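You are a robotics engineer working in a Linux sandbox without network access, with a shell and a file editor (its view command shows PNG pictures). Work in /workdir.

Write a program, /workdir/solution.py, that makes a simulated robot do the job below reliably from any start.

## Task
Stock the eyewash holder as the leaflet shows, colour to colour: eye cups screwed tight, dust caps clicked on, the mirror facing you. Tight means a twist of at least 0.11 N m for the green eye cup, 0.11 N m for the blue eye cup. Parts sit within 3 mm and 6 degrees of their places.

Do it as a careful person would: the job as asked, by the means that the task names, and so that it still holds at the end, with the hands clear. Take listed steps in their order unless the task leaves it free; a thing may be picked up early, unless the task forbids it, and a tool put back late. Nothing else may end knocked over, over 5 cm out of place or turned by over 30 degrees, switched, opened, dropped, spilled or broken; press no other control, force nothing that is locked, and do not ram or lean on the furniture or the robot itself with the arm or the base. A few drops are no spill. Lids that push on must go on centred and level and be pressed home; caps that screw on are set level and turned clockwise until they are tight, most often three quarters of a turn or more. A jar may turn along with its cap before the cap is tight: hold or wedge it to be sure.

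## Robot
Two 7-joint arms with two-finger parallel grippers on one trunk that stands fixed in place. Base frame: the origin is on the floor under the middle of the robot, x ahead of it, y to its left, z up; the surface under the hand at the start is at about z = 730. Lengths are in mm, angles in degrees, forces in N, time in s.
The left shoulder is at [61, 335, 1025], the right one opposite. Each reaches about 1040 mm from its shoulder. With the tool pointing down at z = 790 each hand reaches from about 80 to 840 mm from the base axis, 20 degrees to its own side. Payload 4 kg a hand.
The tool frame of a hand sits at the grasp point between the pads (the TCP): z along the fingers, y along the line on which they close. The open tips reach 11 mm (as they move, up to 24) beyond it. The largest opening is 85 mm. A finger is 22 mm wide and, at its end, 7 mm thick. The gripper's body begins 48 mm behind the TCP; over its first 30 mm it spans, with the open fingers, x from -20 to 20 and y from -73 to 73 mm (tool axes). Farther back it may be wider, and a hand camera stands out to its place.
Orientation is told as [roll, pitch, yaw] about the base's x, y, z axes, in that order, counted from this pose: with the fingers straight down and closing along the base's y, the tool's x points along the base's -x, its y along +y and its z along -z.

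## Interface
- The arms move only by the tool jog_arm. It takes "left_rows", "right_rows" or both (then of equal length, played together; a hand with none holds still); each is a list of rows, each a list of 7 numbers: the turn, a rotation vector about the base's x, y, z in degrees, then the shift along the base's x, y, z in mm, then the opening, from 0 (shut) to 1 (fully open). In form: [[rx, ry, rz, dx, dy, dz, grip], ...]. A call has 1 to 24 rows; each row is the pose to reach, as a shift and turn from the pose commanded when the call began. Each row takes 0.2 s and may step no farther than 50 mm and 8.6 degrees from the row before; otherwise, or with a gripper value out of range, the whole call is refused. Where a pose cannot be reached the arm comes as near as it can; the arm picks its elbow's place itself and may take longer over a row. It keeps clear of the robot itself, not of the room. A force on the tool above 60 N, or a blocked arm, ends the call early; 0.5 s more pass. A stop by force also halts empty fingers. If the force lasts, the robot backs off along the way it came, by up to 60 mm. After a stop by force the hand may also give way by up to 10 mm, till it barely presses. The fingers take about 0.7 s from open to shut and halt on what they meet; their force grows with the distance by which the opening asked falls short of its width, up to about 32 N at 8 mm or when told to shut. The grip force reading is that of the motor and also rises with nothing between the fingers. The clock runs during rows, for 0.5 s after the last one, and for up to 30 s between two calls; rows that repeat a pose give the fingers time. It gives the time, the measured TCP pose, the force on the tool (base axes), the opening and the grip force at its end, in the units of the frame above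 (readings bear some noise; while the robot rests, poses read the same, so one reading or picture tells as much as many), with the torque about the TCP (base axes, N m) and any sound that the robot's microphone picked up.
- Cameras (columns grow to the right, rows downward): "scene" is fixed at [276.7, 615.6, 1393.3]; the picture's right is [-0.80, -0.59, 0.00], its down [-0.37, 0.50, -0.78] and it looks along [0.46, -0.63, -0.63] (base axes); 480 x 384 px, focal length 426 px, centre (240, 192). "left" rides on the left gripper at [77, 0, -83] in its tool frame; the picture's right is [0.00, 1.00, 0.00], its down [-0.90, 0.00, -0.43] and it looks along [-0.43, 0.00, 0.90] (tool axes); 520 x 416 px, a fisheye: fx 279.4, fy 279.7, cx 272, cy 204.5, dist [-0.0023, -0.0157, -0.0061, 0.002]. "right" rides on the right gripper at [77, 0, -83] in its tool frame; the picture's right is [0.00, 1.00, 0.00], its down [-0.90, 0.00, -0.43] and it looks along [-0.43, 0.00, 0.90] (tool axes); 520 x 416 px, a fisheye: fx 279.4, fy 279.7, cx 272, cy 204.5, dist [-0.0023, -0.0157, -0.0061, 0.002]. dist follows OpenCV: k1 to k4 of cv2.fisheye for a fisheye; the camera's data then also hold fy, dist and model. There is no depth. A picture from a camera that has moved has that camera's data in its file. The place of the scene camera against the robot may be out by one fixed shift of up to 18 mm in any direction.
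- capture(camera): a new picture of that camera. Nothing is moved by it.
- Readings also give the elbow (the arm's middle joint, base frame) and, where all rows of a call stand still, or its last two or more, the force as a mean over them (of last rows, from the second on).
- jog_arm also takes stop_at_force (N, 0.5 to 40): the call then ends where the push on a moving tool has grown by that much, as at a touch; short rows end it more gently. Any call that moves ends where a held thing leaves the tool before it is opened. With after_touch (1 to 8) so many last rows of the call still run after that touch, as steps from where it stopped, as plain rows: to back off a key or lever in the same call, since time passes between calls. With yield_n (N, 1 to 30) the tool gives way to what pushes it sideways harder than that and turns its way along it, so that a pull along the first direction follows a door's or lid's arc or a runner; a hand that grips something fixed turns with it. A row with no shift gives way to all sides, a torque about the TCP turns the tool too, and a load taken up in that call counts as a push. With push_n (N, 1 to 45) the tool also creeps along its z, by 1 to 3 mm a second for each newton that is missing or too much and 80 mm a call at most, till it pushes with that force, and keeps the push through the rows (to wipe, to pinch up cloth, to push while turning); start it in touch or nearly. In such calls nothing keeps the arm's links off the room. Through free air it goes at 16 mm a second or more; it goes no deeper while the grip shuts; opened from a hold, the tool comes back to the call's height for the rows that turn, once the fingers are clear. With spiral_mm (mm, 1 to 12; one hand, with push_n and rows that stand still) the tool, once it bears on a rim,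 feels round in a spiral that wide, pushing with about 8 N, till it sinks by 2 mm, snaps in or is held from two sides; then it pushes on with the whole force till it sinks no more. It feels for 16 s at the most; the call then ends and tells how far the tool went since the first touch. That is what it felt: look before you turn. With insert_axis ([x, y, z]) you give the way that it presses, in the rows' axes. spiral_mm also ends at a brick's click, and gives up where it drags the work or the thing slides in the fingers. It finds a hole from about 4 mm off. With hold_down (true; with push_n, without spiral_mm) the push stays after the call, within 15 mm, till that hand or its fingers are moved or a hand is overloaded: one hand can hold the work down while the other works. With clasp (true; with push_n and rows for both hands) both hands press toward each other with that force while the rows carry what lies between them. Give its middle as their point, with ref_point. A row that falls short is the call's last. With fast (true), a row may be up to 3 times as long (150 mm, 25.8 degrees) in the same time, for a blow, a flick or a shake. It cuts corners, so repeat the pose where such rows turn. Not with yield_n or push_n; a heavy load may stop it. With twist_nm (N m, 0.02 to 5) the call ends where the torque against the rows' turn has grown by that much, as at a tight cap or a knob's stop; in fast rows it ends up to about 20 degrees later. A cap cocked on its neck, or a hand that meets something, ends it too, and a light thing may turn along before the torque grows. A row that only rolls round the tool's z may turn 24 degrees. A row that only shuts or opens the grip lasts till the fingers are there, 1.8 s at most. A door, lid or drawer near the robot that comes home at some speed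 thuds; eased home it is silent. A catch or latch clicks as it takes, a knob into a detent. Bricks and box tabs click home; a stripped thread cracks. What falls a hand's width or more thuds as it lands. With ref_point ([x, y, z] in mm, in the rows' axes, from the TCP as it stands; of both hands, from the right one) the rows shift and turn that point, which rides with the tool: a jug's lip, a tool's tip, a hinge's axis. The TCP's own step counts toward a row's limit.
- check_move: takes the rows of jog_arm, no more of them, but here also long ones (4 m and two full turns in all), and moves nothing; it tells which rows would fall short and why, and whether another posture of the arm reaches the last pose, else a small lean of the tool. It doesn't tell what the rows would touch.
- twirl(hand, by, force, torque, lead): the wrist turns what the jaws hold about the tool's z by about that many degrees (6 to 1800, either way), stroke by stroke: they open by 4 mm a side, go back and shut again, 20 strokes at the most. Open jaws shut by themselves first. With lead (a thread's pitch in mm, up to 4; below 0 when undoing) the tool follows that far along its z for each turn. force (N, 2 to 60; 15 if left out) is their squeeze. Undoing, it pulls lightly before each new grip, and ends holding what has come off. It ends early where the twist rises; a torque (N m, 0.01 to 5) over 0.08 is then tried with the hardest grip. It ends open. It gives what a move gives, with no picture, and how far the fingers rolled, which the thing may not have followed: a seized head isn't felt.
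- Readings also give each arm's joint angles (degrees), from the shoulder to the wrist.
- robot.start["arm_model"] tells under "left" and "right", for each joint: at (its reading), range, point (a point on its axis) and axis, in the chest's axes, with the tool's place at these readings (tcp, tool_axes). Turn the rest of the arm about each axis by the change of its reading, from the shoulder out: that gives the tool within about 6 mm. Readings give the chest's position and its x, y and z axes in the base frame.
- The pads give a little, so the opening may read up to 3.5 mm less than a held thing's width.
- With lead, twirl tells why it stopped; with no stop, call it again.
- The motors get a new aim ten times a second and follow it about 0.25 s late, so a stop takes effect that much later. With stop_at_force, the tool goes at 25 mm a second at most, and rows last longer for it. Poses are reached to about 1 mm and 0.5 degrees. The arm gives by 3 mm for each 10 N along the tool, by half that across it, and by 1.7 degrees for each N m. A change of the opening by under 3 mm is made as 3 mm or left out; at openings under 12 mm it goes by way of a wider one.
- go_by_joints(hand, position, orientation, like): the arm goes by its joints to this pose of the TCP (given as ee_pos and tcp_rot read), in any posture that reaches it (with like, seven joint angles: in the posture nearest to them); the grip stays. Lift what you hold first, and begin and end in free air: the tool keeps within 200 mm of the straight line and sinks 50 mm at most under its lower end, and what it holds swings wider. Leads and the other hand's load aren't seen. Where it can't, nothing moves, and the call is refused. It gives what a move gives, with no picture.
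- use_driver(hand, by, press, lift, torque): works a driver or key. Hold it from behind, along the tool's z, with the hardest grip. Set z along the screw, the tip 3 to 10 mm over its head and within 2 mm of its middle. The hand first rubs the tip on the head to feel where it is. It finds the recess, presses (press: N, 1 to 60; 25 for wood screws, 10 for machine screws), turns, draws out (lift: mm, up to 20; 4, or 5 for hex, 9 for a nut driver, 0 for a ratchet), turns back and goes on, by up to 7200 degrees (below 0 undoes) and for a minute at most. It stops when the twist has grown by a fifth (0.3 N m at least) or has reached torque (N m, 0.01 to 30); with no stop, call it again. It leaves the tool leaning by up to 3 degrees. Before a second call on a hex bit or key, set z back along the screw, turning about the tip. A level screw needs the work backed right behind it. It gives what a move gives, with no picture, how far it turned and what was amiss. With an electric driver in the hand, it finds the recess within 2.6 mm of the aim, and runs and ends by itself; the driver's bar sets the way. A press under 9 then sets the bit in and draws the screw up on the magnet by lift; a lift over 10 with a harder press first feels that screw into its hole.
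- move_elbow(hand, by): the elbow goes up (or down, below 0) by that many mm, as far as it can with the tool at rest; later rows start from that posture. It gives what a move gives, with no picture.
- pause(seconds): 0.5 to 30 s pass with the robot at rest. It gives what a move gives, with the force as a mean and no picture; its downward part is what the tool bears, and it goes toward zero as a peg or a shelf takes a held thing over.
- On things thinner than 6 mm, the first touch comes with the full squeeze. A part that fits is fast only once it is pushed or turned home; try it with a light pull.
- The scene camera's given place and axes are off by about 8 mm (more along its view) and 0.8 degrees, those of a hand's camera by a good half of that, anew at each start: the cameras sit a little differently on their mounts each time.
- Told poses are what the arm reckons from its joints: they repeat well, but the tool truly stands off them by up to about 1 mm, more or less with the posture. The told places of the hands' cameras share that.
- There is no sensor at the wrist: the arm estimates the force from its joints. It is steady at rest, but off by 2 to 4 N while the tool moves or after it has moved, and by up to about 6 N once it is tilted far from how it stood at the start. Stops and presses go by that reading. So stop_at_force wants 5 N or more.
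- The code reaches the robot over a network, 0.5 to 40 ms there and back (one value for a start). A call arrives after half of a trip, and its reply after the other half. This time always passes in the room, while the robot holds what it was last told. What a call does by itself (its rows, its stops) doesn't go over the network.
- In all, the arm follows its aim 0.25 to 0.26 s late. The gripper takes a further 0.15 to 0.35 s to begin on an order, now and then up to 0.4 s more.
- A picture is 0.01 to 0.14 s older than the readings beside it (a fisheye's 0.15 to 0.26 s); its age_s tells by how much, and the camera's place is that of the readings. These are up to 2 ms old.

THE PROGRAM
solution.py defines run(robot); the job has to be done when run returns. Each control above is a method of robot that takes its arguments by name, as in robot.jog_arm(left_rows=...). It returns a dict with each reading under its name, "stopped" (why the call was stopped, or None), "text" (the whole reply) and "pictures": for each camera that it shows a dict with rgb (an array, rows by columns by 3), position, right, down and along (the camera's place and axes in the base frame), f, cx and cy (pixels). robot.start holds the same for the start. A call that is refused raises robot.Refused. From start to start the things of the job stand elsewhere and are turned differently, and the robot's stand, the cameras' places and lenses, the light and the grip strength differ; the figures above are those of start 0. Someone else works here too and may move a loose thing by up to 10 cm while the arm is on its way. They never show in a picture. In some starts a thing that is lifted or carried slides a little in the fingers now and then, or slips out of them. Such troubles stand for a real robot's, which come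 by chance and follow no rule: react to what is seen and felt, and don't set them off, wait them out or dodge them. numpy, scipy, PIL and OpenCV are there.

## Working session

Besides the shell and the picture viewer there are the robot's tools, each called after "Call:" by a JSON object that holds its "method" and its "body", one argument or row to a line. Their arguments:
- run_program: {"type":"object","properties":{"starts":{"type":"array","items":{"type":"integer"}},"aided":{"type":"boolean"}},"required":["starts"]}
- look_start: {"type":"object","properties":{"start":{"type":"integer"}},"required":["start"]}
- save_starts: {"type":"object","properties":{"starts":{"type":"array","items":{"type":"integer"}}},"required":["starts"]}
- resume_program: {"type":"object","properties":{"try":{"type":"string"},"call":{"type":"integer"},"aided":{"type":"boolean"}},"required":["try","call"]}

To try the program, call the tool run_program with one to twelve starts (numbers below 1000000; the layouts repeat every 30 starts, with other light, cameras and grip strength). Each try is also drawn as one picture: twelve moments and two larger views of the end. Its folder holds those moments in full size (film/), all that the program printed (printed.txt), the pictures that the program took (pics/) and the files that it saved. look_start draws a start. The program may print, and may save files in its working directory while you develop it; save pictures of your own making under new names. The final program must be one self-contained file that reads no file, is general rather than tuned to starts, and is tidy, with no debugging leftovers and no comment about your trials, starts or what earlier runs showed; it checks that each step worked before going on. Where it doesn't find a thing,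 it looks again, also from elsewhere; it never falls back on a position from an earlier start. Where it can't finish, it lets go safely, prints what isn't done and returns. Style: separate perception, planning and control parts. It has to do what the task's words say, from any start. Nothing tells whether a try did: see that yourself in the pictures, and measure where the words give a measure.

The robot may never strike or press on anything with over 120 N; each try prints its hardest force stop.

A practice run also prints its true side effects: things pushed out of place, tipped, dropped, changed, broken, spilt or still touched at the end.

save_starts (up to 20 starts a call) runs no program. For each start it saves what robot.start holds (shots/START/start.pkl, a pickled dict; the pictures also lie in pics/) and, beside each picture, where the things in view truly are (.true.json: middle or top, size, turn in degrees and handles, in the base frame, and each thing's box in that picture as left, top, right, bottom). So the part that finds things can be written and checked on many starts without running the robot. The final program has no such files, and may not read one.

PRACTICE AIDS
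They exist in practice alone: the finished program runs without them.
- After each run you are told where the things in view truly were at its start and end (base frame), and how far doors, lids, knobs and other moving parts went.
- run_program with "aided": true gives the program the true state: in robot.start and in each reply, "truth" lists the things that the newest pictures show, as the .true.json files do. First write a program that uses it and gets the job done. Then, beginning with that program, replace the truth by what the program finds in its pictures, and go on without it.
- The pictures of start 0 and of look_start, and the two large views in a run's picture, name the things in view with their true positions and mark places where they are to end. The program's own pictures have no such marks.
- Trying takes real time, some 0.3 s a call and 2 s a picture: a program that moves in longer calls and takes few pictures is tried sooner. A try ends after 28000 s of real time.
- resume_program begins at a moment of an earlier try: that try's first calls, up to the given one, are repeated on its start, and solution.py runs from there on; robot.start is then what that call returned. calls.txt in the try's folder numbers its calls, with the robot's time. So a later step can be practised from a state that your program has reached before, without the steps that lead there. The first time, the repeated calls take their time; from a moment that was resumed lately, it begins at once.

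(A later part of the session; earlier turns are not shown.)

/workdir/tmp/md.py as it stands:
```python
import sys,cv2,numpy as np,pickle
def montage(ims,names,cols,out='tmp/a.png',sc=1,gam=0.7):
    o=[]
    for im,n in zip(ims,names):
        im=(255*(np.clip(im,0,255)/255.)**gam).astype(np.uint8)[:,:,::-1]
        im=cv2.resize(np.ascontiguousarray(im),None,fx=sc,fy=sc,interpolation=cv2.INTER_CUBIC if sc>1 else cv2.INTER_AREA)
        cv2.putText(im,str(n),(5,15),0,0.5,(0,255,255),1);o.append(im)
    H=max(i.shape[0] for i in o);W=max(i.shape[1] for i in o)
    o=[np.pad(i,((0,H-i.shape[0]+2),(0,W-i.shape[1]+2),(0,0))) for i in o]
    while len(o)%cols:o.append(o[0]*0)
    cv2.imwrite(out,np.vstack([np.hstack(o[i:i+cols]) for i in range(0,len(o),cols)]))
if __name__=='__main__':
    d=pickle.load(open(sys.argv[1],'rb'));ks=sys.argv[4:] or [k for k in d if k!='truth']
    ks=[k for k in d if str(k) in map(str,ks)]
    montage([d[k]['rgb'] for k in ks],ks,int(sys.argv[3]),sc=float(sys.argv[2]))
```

Call:
{"method": "run_program", "body": {
  "starts": [1,2,3,4,6,10,11,12,16,20,21,25],
  "aided": true
}}

```text
start 1: the program ran to its end; ended at 144 s after 86 calls; force stops 0; side effects: none; picture: runs/019_start1/film.png
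truly, at the start (base frame, mm): eyewash holder middle [594.0, 20.0, 786.0], turned 41.0 degrees; green eyewash bottle middle [654.0, 308.0, 799.0], turned -88.0 degrees; pink pod middle [498.0, 365.0, 775.0], turned -88.0 degrees; pink pod middle [496.0, 415.0, 775.0], turned -88.0 degrees; pink pod middle [548.0, 367.0, 775.0], turned -88.0 degrees; pink pod middle [546.0, 417.0, 775.0], turned -88.0 degrees; eye pad pack middle [604.0, 397.0, 765.0], turned -88.0 degrees; blue eyewash bottle middle [786.0, -222.0, 795.0], turned 108.0 degrees; yellow pod middle [441.0, -279.0, 775.0], turned -100.0 degrees; yellow pod middle [432.0, -328.0, 775.0], turned -100.0 degrees; yellow pod middle [490.0, -288.0, 775.0], turned -100.0 degrees; yellow pod middle [481.0, -337.0, 775.0], turned -100.0 degrees; eye pad pack middle [542.0, -325.0, 765.0], turned -100.0 degrees; mirror middle [661.0, 404.0, 793.0], turned -88.0 degrees; green eye cup middle [582.0, 298.0, 755.0], turned -88.0 degrees; green dust cap middle [508.0, 299.0, 743.0], turned -88.0 degrees
truly, at the end (base frame, mm): eyewash holder middle [594.0, 20.0, 786.0], turned 41.0 degrees; green eyewash bottle middle [654.0, 308.0, 799.0], turned -88.0 degrees; pink pod middle [498.0, 365.0, 775.0], turned -88.0 degrees; pink pod middle [496.0, 415.0, 775.0], turned -88.0 degrees; pink pod middle [548.0, 367.0, 775.0], turned -88.0 degrees; pink pod middle [546.0, 417.0, 775.0], turned -88.0 degrees; eye pad pack middle [604.0, 397.0, 765.0], turned -88.0 degrees; blue eyewash bottle middle [786.0, -222.0, 795.0], turned 108.0 degrees; yellow pod middle [441.0, -279.0, 775.0], turned -100.0 degrees; yellow pod middle [432.0, -328.0, 775.0], turned -100.0 degrees; yellow pod middle [490.0, -288.0, 775.0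], turned -100.0 degrees; yellow pod middle [481.0, -337.0, 775.0], turned -100.0 degrees; eye pad pack middle [542.0, -325.0, 765.0], turned -100.0 degrees; mirror middle [661.0, 404.0, 793.0], turned -88.0 degrees; green eye cup middle [582.0, 298.0, 755.0], turned -88.0 degrees; green dust cap middle [508.0, 299.0, 743.0], turned -88.0 degrees

start 2: the program ran to its end; ended at 119 s after 72 calls; force stops 0; side effects: none; picture: runs/019_start2/film.png
truly, at the start (base frame, mm): eyewash holder middle [716.0, 44.0, 786.0], turned 19.0 degrees; green eyewash bottle middle [852.0, 371.0, 795.0], turned -26.0 degrees; pink pod middle [547.0, 308.0, 775.0], turned -92.0 degrees; pink pod middle [549.0, 358.0, 775.0], turned -92.0 degrees; pink pod middle [597.0, 306.0, 775.0], turned -92.0 degrees; pink pod middle [599.0, 356.0, 775.0], turned -92.0 degrees; eye pad pack middle [656.0, 332.0, 765.0], turned -92.0 degrees; blue eyewash bottle middle [806.0, -139.0, 795.0], turned -15.0 degrees; yellow pod middle [529.0, -254.0, 775.0], turned -95.0 degrees; yellow pod middle [525.0, -304.0, 775.0], turned -95.0 degrees; yellow pod middle [579.0, -258.0, 775.0], turned -95.0 degrees; yellow pod middle [575.0, -308.0, 775.0], turned -95.0 degrees; eye pad pack middle [634.0, -291.0, 765.0], turned -95.0 degrees; mirror middle [713.0, 335.0, 793.0], turned -92.0 degrees; green eye cup middle [627.0, 235.0, 755.0], turned -92.0 degrees; green dust cap middle [553.0, 242.0, 743.0], turned -92.0 degrees
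truly, at the end (base frame, mm): eyewash holder middle [716.0, 44.0, 786.0], turned 19.0 degrees; green eyewash bottle middle [852.0, 371.0, 795.0], turned -26.0 degrees; pink pod middle [547.0, 308.0, 775.0], turned -92.0 degrees; pink pod middle [549.0, 358.0, 775.0], turned -92.0 degrees; pink pod middle [597.0, 306.0, 775.0], turned -92.0 degrees; pink pod middle [599.0, 356.0, 775.0], turned -92.0 degrees; eye pad pack middle [656.0, 332.0, 765.0], turned -92.0 degrees; blue eyewash bottle middle [806.0, -139.0, 795.0], turned -15.0 degrees; yellow pod middle [529.0, -254.0, 775.0], turned -95.0 degrees; yellow pod middle [525.0, -304.0, 775.0], turned -95.0 degrees; yellow pod middle [579.0, -258.0, 775.0], turned -95.0 degrees; yellow pod middle [575.0, -308.0, 775.0], turned -95.0 degrees; eye pad pack middle [634.0, -291.0, 765.0], turned -95.0 degrees; mirror middle [713.0, 335.0, 793.0], turned -92.0 degrees; green eye cup middle [627.0, 235.0, 755.0], turned -92.0 degrees; green dust cap middle [553.0, 242.0, 743.0], turned -92.0 degrees

start 3: the program ran to its end; ended at 137 s after 83 calls; force stops 0; side effects: none; picture: runs/019_start3/film.png
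truly, at the start (base frame, mm): eyewash holder middle [558.0, 47.0, 786.0], turned -1.0 degrees; green eyewash bottle middle [627.0, 203.0, 799.0], turned 70.0 degrees; pink pod middle [453.0, 265.0, 775.0], turned -89.0 degrees; pink pod middle [452.0, 315.0, 775.0], turned -89.0 degrees; pink pod middle [503.0, 265.0, 775.0], turned -89.0 degrees; pink pod middle [502.0, 315.0, 775.0], turned -89.0 degrees; eye pad pack middle [561.0, 294.0, 765.0], turned -89.0 degrees; blue eyewash bottle middle [710.0, -191.0, 795.0], turned 180.0 degrees; yellow pod middle [433.0, -327.0, 775.0], turned -91.0 degrees; yellow pod middle [432.0, -377.0, 775.0], turned -91.0 degrees; yellow pod middle [483.0, -328.0, 775.0], turned -91.0 degrees; yellow pod middle [482.0, -378.0, 775.0], turned -91.0 degrees; eye pad pack middle [540.0, -357.0, 765.0], turned -91.0 degrees; mirror middle [617.0, 300.0, 793.0], turned -89.0 degrees; green eye cup middle [536.0, 196.0, 755.0], turned -89.0 degrees; green dust cap middle [462.0, 199.0, 743.0], turned -89.0 degrees
truly, at the end (base frame, mm): eyewash holder middle [558.0, 47.0, 786.0], turned -1.0 degrees; green eyewash bottle middle [627.0, 203.0, 799.0], turned 70.0 degrees; pink pod middle [453.0, 265.0, 775.0], turned -89.0 degrees; pink pod middle [452.0, 315.0, 775.0], turned -89.0 degrees; pink pod middle [503.0, 265.0, 775.0], turned -89.0 degrees; pink pod middle [502.0, 315.0, 775.0], turned -89.0 degrees; eye pad pack middle [561.0, 294.0, 765.0], turned -89.0 degrees; blue eyewash bottle middle [710.0, -191.0, 795.0], turned 180.0 degrees; yellow pod middle [433.0, -327.0, 775.0], turned -91.0 degrees; yellow pod middle [432.0, -377.0, 775.0], turned -91.0 degrees; yellow pod middle [483.0, -328.0, 775.0], turned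 -91.0 degrees; yellow pod middle [482.0, -378.0, 775.0], turned -91.0 degrees; eye pad pack middle [540.0, -357.0, 765.0], turned -91.0 degrees; mirror middle [617.0, 300.0, 793.0], turned -89.0 degrees; green eye cup middle [536.0, 196.0, 755.0], turned -89.0 degrees; green dust cap middle [462.0, 199.0, 743.0], turned -89.0 degrees

start 4: the program ran to its end; ended at 129 s after 79 calls; force stops 0; side effects: none; picture: runs/019_start4/film.png
truly, at the start (base frame, mm): eyewash holder middle [672.0, -47.0, 786.0], turned -15.0 degrees; green eyewash bottle middle [831.0, 181.0, 795.0], turned 132.0 degrees; pink pod middle [595.0, 283.0, 775.0], turned -82.0 degrees; pink pod middle [588.0, 332.0, 775.0], turned -82.0 degrees; pink pod middle [644.0, 290.0, 775.0], turned -82.0 degrees; pink pod middle [637.0, 339.0, 775.0], turned -82.0 degrees; eye pad pack middle [698.0, 325.0, 765.0], turned -82.0 degrees; blue eyewash bottle middle [729.0, -253.0, 799.0], turned 113.0 degrees; yellow pod middle [547.0, -309.0, 775.0], turned -98.0 degrees; yellow pod middle [540.0, -359.0, 775.0], turned -98.0 degrees; yellow pod middle [597.0, -316.0, 775.0], turned -98.0 degrees; yellow pod middle [589.0, -366.0, 775.0], turned -98.0 degrees; eye pad pack middle [650.0, -353.0, 765.0], turned -98.0 degrees; mirror middle [756.0, 338.0, 793.0], turned -82.0 degrees; green eye cup middle [685.0, 225.0, 755.0], turned -82.0 degrees; green dust cap middle [612.0, 219.0, 743.0], turned -82.0 degrees
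truly, at the end (base frame, mm): eyewash holder middle [672.0, -47.0, 786.0], turned -15.0 degrees; green eyewash bottle middle [831.0, 181.0, 795.0], turned 132.0 degrees; pink pod middle [595.0, 283.0, 775.0], turned -82.0 degrees; pink pod middle [588.0, 332.0, 775.0], turned -82.0 degrees; pink pod middle [644.0, 290.0, 775.0], turned -82.0 degrees; pink pod middle [637.0, 339.0, 775.0], turned -82.0 degrees; eye pad pack middle [698.0, 325.0, 765.0], turned -82.0 degrees; blue eyewash bottle middle [729.0, -253.0, 799.0], turned 113.0 degrees; yellow pod middle [547.0, -309.0, 775.0], turned -98.0 degrees; yellow pod middle [540.0, -359.0, 775.0], turned -98.0 degrees; yellow pod middle [597.0, -316.0, 775.0], turned -98.0 degrees; yellow pod middle [589.0, -366.0, 775.0], turned -98.0 degrees; eye pad pack middle [650.0, -353.0, 765.0], turned -98.0 degrees; mirror middle [756.0, 338.0, 793.0], turned -82.0 degrees; green eye cup middle [685.0, 225.0, 755.0], turned -82.0 degrees; green dust cap middle [612.0, 219.0, 743.0], turned -82.0 degrees

start 6: the program ran to its end; ended at 119 s after 75 calls; force stops 0; side effects: none; picture: runs/019_start6/film.png
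truly, at the start (base frame, mm): eyewash holder middle [666.0, -90.0, 786.0], turned -166.0 degrees; green eyewash bottle middle [818.0, 70.0, 795.0], turned -152.0 degrees; pink pod middle [584.0, 297.0, 775.0], turned -101.0 degrees; pink pod middle [594.0, 346.0, 775.0], turned -101.0 degrees; pink pod middle [633.0, 287.0, 775.0], turned -101.0 degrees; pink pod middle [643.0, 336.0, 775.0], turned -101.0 degrees; eye pad pack middle [695.0, 303.0, 765.0], turned -101.0 degrees; blue eyewash bottle middle [794.0, -326.0, 795.0], turned 48.0 degrees; yellow pod middle [530.0, -347.0, 775.0], turned -93.0 degrees; yellow pod middle [527.0, -397.0, 775.0], turned -93.0 degrees; yellow pod middle [580.0, -350.0, 775.0], turned -93.0 degrees; yellow pod middle [577.0, -400.0, 775.0], turned -93.0 degrees; eye pad pack middle [636.0, -381.0, 765.0], turned -93.0 degrees; mirror middle [751.0, 297.0, 793.0], turned -101.0 degrees; green eye cup middle [650.0, 212.0, 755.0], turned -101.0 degrees; green dust cap middle [579.0, 231.0, 743.0], turned -101.0 degrees
truly, at the end (base frame, mm): eyewash holder middle [666.0, -90.0, 786.0], turned -166.0 degrees; green eyewash bottle middle [818.0, 70.0, 795.0], turned -152.0 degrees; pink pod middle [584.0, 297.0, 775.0], turned -101.0 degrees; pink pod middle [594.0, 346.0, 775.0], turned -101.0 degrees; pink pod middle [633.0, 287.0, 775.0], turned -101.0 degrees; pink pod middle [643.0, 336.0, 775.0], turned -101.0 degrees; eye pad pack middle [695.0, 303.0, 765.0], turned -101.0 degrees; blue eyewash bottle middle [794.0, -326.0, 795.0], turned 48.0 degrees; yellow pod middle [530.0, -347.0, 775.0], turned -93.0 degrees; yellow pod middle [527.0, -397.0, 775.0], turned -93.0 degrees; yellow pod middle [580.0, -350.0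, 775.0], turned -93.0 degrees; yellow pod middle [577.0, -400.0, 775.0], turned -93.0 degrees; eye pad pack middle [636.0, -381.0, 765.0], turned -93.0 degrees; mirror middle [751.0, 297.0, 793.0], turned -101.0 degrees; green eye cup middle [650.0, 212.0, 755.0], turned -101.0 degrees; green dust cap middle [579.0, 231.0, 743.0], turned -101.0 degrees

start 10: the program ran to its end; ended at 132 s after 79 calls; force stops 0; side effects: none; picture: runs/019_start10/film.png
truly, at the start (base frame, mm): eyewash holder middle [657.0, 120.0, 786.0], turned 33.0 degrees; green eyewash bottle middle [848.0, 409.0, 795.0], turned -132.0 degrees; pink pod middle [509.0, 399.0, 775.0], turned -84.0 degrees; pink pod middle [504.0, 449.0, 775.0], turned -84.0 degrees; pink pod middle [559.0, 404.0, 775.0], turned -84.0 degrees; pink pod middle [554.0, 454.0, 775.0], turned -84.0 degrees; eye pad pack middle [614.0, 437.0, 765.0], turned -84.0 degrees; blue eyewash bottle middle [691.0, -242.0, 799.0], turned -98.0 degrees; yellow pod middle [525.0, -233.0, 775.0], turned -111.0 degrees; yellow pod middle [507.0, -280.0, 775.0], turned -111.0 degrees; yellow pod middle [572.0, -251.0, 775.0], turned -111.0 degrees; yellow pod middle [554.0, -298.0, 775.0], turned -111.0 degrees; eye pad pack middle [616.0, -298.0, 765.0], turned -111.0 degrees; mirror middle [670.0, 448.0, 793.0], turned -84.0 degrees; green eye cup middle [598.0, 337.0, 755.0], turned -84.0 degrees; green dust cap middle [524.0, 334.0, 743.0], turned -84.0 degrees
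truly, at the end (base frame, mm): eyewash holder middle [657.0, 120.0, 786.0], turned 33.0 degrees; green eyewash bottle middle [848.0, 409.0, 795.0], turned -132.0 degrees; pink pod middle [509.0, 399.0, 775.0], turned -84.0 degrees; pink pod middle [504.0, 449.0, 775.0], turned -84.0 degrees; pink pod middle [559.0, 404.0, 775.0], turned -84.0 degrees; pink pod middle [554.0, 454.0, 775.0], turned -84.0 degrees; eye pad pack middle [614.0, 437.0, 765.0], turned -84.0 degrees; blue eyewash bottle middle [691.0, -242.0, 799.0], turned -98.0 degrees; yellow pod middle [525.0, -233.0, 775.0], turned -111.0 degrees; yellow pod middle [507.0, -280.0, 775.0], turned -111.0 degrees; yellow pod middle [572.0, -251.0, 775.0], turned -111.0 degrees; yellow pod middle [554.0, -298.0, 775.0], turned -111.0 degrees; eye pad pack middle [616.0, -298.0, 765.0], turned -111.0 degrees; mirror middle [670.0, 448.0, 793.0], turned -84.0 degrees; green eye cup middle [598.0, 337.0, 755.0], turned -84.0 degrees; green dust cap middle [524.0, 334.0, 743.0], turned -84.0 degrees

start 11: the program ran to its end; ended at 141 s after 86 calls; force stops 0; side effects: none; picture: runs/019_start11/film.png
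truly, at the start (base frame, mm): eyewash holder middle [552.0, 27.0, 786.0], turned -42.0 degrees; green eyewash bottle middle [648.0, 288.0, 799.0], turned -97.0 degrees; pink pod middle [467.0, 323.0, 775.0], turned -82.0 degrees; pink pod middle [460.0, 372.0, 775.0], turned -82.0 degrees; pink pod middle [517.0, 330.0, 775.0], turned -82.0 degrees; pink pod middle [509.0, 379.0, 775.0], turned -82.0 degrees; eye pad pack middle [570.0, 366.0, 765.0], turned -82.0 degrees; blue eyewash bottle middle [637.0, -234.0, 799.0], turned 66.0 degrees; yellow pod middle [458.0, -300.0, 775.0], turned -95.0 degrees; yellow pod middle [453.0, -350.0, 775.0], turned -95.0 degrees; yellow pod middle [508.0, -304.0, 775.0], turned -95.0 degrees; yellow pod middle [503.0, -354.0, 775.0], turned -95.0 degrees; eye pad pack middle [563.0, -337.0, 765.0], turned -95.0 degrees; mirror middle [629.0, 380.0, 793.0], turned -82.0 degrees; green eye cup middle [559.0, 265.0, 755.0], turned -82.0 degrees; green dust cap middle [485.0, 259.0, 743.0], turned -82.0 degrees
truly, at the end (base frame, mm): eyewash holder middle [552.0, 27.0, 786.0], turned -42.0 degrees; green eyewash bottle middle [648.0, 288.0, 799.0], turned -97.0 degrees; pink pod middle [467.0, 323.0, 775.0], turned -82.0 degrees; pink pod middle [460.0, 372.0, 775.0], turned -82.0 degrees; pink pod middle [517.0, 330.0, 775.0], turned -82.0 degrees; pink pod middle [509.0, 379.0, 775.0], turned -82.0 degrees; eye pad pack middle [570.0, 366.0, 765.0], turned -82.0 degrees; blue eyewash bottle middle [637.0, -234.0, 799.0], turned 66.0 degrees; yellow pod middle [458.0, -300.0, 775.0], turned -95.0 degrees; yellow pod middle [453.0, -350.0, 775.0], turned -95.0 degrees; yellow pod middle [508.0, -304.0, 775.0], turned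 -95.0 degrees; yellow pod middle [503.0, -354.0, 775.0], turned -95.0 degrees; eye pad pack middle [563.0, -337.0, 765.0], turned -95.0 degrees; mirror middle [629.0, 380.0, 793.0], turned -82.0 degrees; green eye cup middle [559.0, 265.0, 755.0], turned -82.0 degrees; green dust cap middle [485.0, 259.0, 743.0], turned -82.0 degrees

start 12: the program ran to its end; ended at 140 s after 84 calls; force stops 0; side effects: none; picture: runs/019_start12/film.png
truly, at the start (base frame, mm): eyewash holder middle [578.0, -113.0, 786.0], turned 19.0 degrees; green eyewash bottle middle [808.0, 209.0, 795.0], turned 15.0 degrees; pink pod middle [449.0, 241.0, 775.0], turned -99.0 degrees; pink pod middle [457.0, 291.0, 775.0], turned -99.0 degrees; pink pod middle [498.0, 233.0, 775.0], turned -99.0 degrees; pink pod middle [506.0, 283.0, 775.0], turned -99.0 degrees; eye pad pack middle [560.0, 252.0, 765.0], turned -99.0 degrees; blue eyewash bottle middle [695.0, -425.0, 795.0], turned 127.0 degrees; yellow pod middle [467.0, -388.0, 775.0], turned -97.0 degrees; yellow pod middle [461.0, -438.0, 775.0], turned -97.0 degrees; yellow pod middle [517.0, -394.0, 775.0], turned -97.0 degrees; yellow pod middle [511.0, -444.0, 775.0], turned -97.0 degrees; eye pad pack middle [571.0, -429.0, 765.0], turned -97.0 degrees; mirror middle [616.0, 248.0, 793.0], turned -99.0 degrees; green eye cup middle [519.0, 159.0, 755.0], turned -99.0 degrees; green dust cap middle [446.0, 175.0, 743.0], turned -99.0 degrees
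truly, at the end (base frame, mm): eyewash holder middle [578.0, -113.0, 786.0], turned 19.0 degrees; green eyewash bottle middle [808.0, 209.0, 795.0], turned 15.0 degrees; pink pod middle [449.0, 241.0, 775.0], turned -99.0 degrees; pink pod middle [457.0, 291.0, 775.0], turned -99.0 degrees; pink pod middle [498.0, 233.0, 775.0], turned -99.0 degrees; pink pod middle [506.0, 283.0, 775.0], turned -99.0 degrees; eye pad pack middle [560.0, 252.0, 765.0], turned -99.0 degrees; blue eyewash bottle middle [695.0, -425.0, 795.0], turned 127.0 degrees; yellow pod middle [467.0, -388.0, 775.0], turned -97.0 degrees; yellow pod middle [461.0, -438.0, 775.0], turned -97.0 degrees; yellow pod middle [517.0, -394.0, 775.0], turned -97.0 degrees; yellow pod middle [511.0, -444.0, 775.0], turned -97.0 degrees; eye pad pack middle [571.0, -429.0, 765.0], turned -97.0 degrees; mirror middle [616.0, 248.0, 793.0], turned -99.0 degrees; green eye cup middle [519.0, 159.0, 755.0], turned -99.0 degrees; green dust cap middle [446.0, 175.0, 743.0], turned -99.0 degrees

start 16: the program ran to its end; ended at 137 s after 83 calls; force stops 0; side effects: none; picture: runs/019_start16/film.png
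truly, at the start (base frame, mm): eyewash holder middle [650.0, -22.0, 786.0], turned -50.0 degrees; green eyewash bottle middle [833.0, 236.0, 795.0], turned 109.0 degrees; pink pod middle [603.0, 315.0, 775.0], turned -90.0 degrees; pink pod middle [602.0, 365.0, 775.0], turned -90.0 degrees; pink pod middle [653.0, 315.0, 775.0], turned -90.0 degrees; pink pod middle [652.0, 365.0, 775.0], turned -90.0 degrees; eye pad pack middle [710.0, 343.0, 765.0], turned -90.0 degrees; blue eyewash bottle middle [884.0, -324.0, 795.0], turned -65.0 degrees; yellow pod middle [564.0, -320.0, 775.0], turned -90.0 degrees; yellow pod middle [564.0, -370.0, 775.0], turned -90.0 degrees; yellow pod middle [614.0, -320.0, 775.0], turned -90.0 degrees; yellow pod middle [614.0, -370.0, 775.0], turned -90.0 degrees; eye pad pack middle [672.0, -349.0, 765.0], turned -90.0 degrees; mirror middle [770.0, 349.0, 793.0], turned -90.0 degrees; green eye cup middle [685.0, 245.0, 755.0], turned -90.0 degrees; green dust cap middle [611.0, 249.0, 743.0], turned -90.0 degrees
truly, at the end (base frame, mm): eyewash holder middle [650.0, -22.0, 786.0], turned -50.0 degrees; green eyewash bottle middle [833.0, 236.0, 795.0], turned 109.0 degrees; pink pod middle [603.0, 315.0, 775.0], turned -90.0 degrees; pink pod middle [602.0, 365.0, 775.0], turned -90.0 degrees; pink pod middle [653.0, 315.0, 775.0], turned -90.0 degrees; pink pod middle [652.0, 365.0, 775.0], turned -90.0 degrees; eye pad pack middle [710.0, 343.0, 765.0], turned -90.0 degrees; blue eyewash bottle middle [884.0, -324.0, 795.0], turned -65.0 degrees; yellow pod middle [564.0, -320.0, 775.0], turned -90.0 degrees; yellow pod middle [564.0, -370.0, 775.0], turned -90.0 degrees; yellow pod middle [614.0, -320.0, 775.0],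 turned -90.0 degrees; yellow pod middle [614.0, -370.0, 775.0], turned -90.0 degrees; eye pad pack middle [672.0, -349.0, 765.0], turned -90.0 degrees; mirror middle [770.0, 349.0, 793.0], turned -90.0 degrees; green eye cup middle [685.0, 245.0, 755.0], turned -90.0 degrees; green dust cap middle [611.0, 249.0, 743.0], turned -90.0 degrees

start 20: the program ran to its end; ended at 128 s after 79 calls; force stops 0; side effects: none; picture: runs/019_start20/film.png
truly, at the start (base frame, mm): eyewash holder middle [616.0, -154.0, 786.0], turned -19.0 degrees; green eyewash bottle middle [719.0, 73.0, 795.0], turned 115.0 degrees; pink pod middle [445.0, 198.0, 775.0], turned -90.0 degrees; pink pod middle [445.0, 248.0, 775.0], turned -90.0 degrees; pink pod middle [495.0, 198.0, 775.0], turned -90.0 degrees; pink pod middle [495.0, 248.0, 775.0], turned -90.0 degrees; eye pad pack middle [553.0, 227.0, 765.0], turned -90.0 degrees; blue eyewash bottle middle [669.0, -376.0, 799.0], turned -101.0 degrees; yellow pod middle [505.0, -409.0, 775.0], turned -101.0 degrees; yellow pod middle [496.0, -458.0, 775.0], turned -101.0 degrees; yellow pod middle [555.0, -418.0, 775.0], turned -101.0 degrees; yellow pod middle [545.0, -467.0, 775.0], turned -101.0 degrees; eye pad pack middle [606.0, -456.0, 765.0], turned -101.0 degrees; mirror middle [609.0, 232.0, 793.0], turned -90.0 degrees; green eye cup middle [527.0, 129.0, 755.0], turned -90.0 degrees; green dust cap middle [453.0, 132.0, 743.0], turned -90.0 degrees
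truly, at the end (base frame, mm): eyewash holder middle [616.0, -154.0, 786.0], turned -19.0 degrees; green eyewash bottle middle [719.0, 73.0, 795.0], turned 115.0 degrees; pink pod middle [445.0, 198.0, 775.0], turned -90.0 degrees; pink pod middle [445.0, 248.0, 775.0], turned -90.0 degrees; pink pod middle [495.0, 198.0, 775.0], turned -90.0 degrees; pink pod middle [495.0, 248.0, 775.0], turned -90.0 degrees; eye pad pack middle [553.0, 227.0, 765.0], turned -90.0 degrees; blue eyewash bottle middle [669.0, -376.0, 799.0], turned -101.0 degrees; yellow pod middle [505.0, -409.0, 775.0], turned -101.0 degrees; yellow pod middle [496.0, -458.0, 775.0], turned -101.0 degrees; yellow pod middle [555.0, -418.0, 775.0], turned -101.0 degrees; yellow pod middle [545.0, -467.0, 775.0], turned -101.0 degrees; eye pad pack middle [606.0, -456.0, 765.0], turned -101.0 degrees; mirror middle [609.0, 232.0, 793.0], turned -90.0 degrees; green eye cup middle [527.0, 129.0, 755.0], turned -90.0 degrees; green dust cap middle [453.0, 132.0, 743.0], turned -90.0 degrees

start 21: the program ran to its end; ended at 134 s after 82 calls; force stops 0; side effects: none; picture: runs/019_start21/film.png
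truly, at the start (base frame, mm): eyewash holder middle [650.0, 33.0, 786.0], turned -4.0 degrees; green eyewash bottle middle [779.0, 192.0, 795.0], turned -103.0 degrees; pink pod middle [597.0, 373.0, 775.0], turned -96.0 degrees; pink pod middle [602.0, 423.0, 775.0], turned -96.0 degrees; pink pod middle [647.0, 368.0, 775.0], turned -96.0 degrees; pink pod middle [652.0, 418.0, 775.0], turned -96.0 degrees; eye pad pack middle [707.0, 390.0, 765.0], turned -96.0 degrees; blue eyewash bottle middle [894.0, -179.0, 795.0], turned -142.0 degrees; yellow pod middle [545.0, -320.0, 775.0], turned -77.0 degrees; yellow pod middle [557.0, -368.0, 775.0], turned -77.0 degrees; yellow pod middle [594.0, -308.0, 775.0], turned -77.0 degrees; yellow pod middle [605.0, -357.0, 775.0], turned -77.0 degrees; eye pad pack middle [657.0, -322.0, 765.0], turned -77.0 degrees; mirror middle [764.0, 389.0, 793.0], turned -96.0 degrees; green eye cup middle [671.0, 295.0, 755.0], turned -96.0 degrees; green dust cap middle [598.0, 307.0, 743.0], turned -96.0 degrees
truly, at the end (base frame, mm): eyewash holder middle [650.0, 33.0, 786.0], turned -4.0 degrees; green eyewash bottle middle [779.0, 192.0, 795.0], turned -103.0 degrees; pink pod middle [597.0, 373.0, 775.0], turned -96.0 degrees; pink pod middle [602.0, 423.0, 775.0], turned -96.0 degrees; pink pod middle [647.0, 368.0, 775.0], turned -96.0 degrees; pink pod middle [652.0, 418.0, 775.0], turned -96.0 degrees; eye pad pack middle [707.0, 390.0, 765.0], turned -96.0 degrees; blue eyewash bottle middle [894.0, -179.0, 795.0], turned -142.0 degrees; yellow pod middle [545.0, -320.0, 775.0], turned -77.0 degrees; yellow pod middle [557.0, -368.0, 775.0], turned -77.0 degrees; yellow pod middle [594.0, -308.0, 775.0],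 turned -77.0 degrees; yellow pod middle [605.0, -357.0, 775.0], turned -77.0 degrees; eye pad pack middle [657.0, -322.0, 765.0], turned -77.0 degrees; mirror middle [764.0, 389.0, 793.0], turned -96.0 degrees; green eye cup middle [671.0, 295.0, 755.0], turned -96.0 degrees; green dust cap middle [598.0, 307.0, 743.0], turned -96.0 degrees

start 25: the program ran to its end; ended at 141 s after 86 calls; force stops 0; side effects: none; picture: runs/019_start25/film.png
truly, at the start (base frame, mm): eyewash holder middle [598.0, -58.0, 786.0], turned -152.0 degrees; green eyewash bottle middle [778.0, 270.0, 795.0], turned -16.0 degrees; pink pod middle [447.0, 243.0, 775.0], turned -95.0 degrees; pink pod middle [452.0, 292.0, 775.0], turned -95.0 degrees; pink pod middle [497.0, 238.0, 775.0], turned -95.0 degrees; pink pod middle [502.0, 288.0, 775.0], turned -95.0 degrees; eye pad pack middle [557.0, 260.0, 765.0], turned -95.0 degrees; blue eyewash bottle middle [634.0, -369.0, 799.0], turned -115.0 degrees; yellow pod middle [465.0, -336.0, 775.0], turned -97.0 degrees; yellow pod middle [459.0, -386.0, 775.0], turned -97.0 degrees; yellow pod middle [515.0, -342.0, 775.0], turned -97.0 degrees; yellow pod middle [509.0, -392.0, 775.0], turned -97.0 degrees; eye pad pack middle [569.0, -377.0, 765.0], turned -97.0 degrees; mirror middle [614.0, 260.0, 793.0], turned -95.0 degrees; green eye cup middle [522.0, 165.0, 755.0], turned -95.0 degrees; green dust cap middle [449.0, 176.0, 743.0], turned -95.0 degrees
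truly, at the end (base frame, mm): eyewash holder middle [598.0, -58.0, 786.0], turned -152.0 degrees; green eyewash bottle middle [778.0, 270.0, 795.0], turned -16.0 degrees; pink pod middle [447.0, 243.0, 775.0], turned -95.0 degrees; pink pod middle [452.0, 292.0, 775.0], turned -95.0 degrees; pink pod middle [497.0, 238.0, 775.0], turned -95.0 degrees; pink pod middle [502.0, 288.0, 775.0], turned -95.0 degrees; eye pad pack middle [557.0, 260.0, 765.0], turned -95.0 degrees; blue eyewash bottle middle [634.0, -369.0, 799.0], turned -115.0 degrees; yellow pod middle [465.0, -336.0, 775.0], turned -97.0 degrees; yellow pod middle [459.0, -386.0, 775.0], turned -97.0 degrees; yellow pod middle [515.0, -342.0, 775.0], turned -97.0 degrees; yellow pod middle [509.0, -392.0, 775.0], turned -97.0 degrees; eye pad pack middle [569.0, -377.0, 765.0], turned -97.0 degrees; mirror middle [614.0, 260.0, 793.0], turned -95.0 degrees; green eye cup middle [522.0, 165.0, 755.0], turned -95.0 degrees; green dust cap middle [449.0, 176.0, 743.0], turned -95.0 degrees
```

```bash
cd /workdir; python - <<'EOF'
import sys;sys.path.insert(0,'tmp')
import glob,pickle
from md import montage
ims=[];ns=[]
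for f in sorted(glob.glob('runs/01[89]*/data.pkl')):
    d=pickle.load(open(f,'rb'))
    for k in('l_s0','r_s0'): ims.append(d[k]['rgb'][:260]);ns.append(f.split('/')[1][9:]+k)
montage(ims,ns,6,sc=.6,gam=1)
EOF
```

```text
(no output)
```

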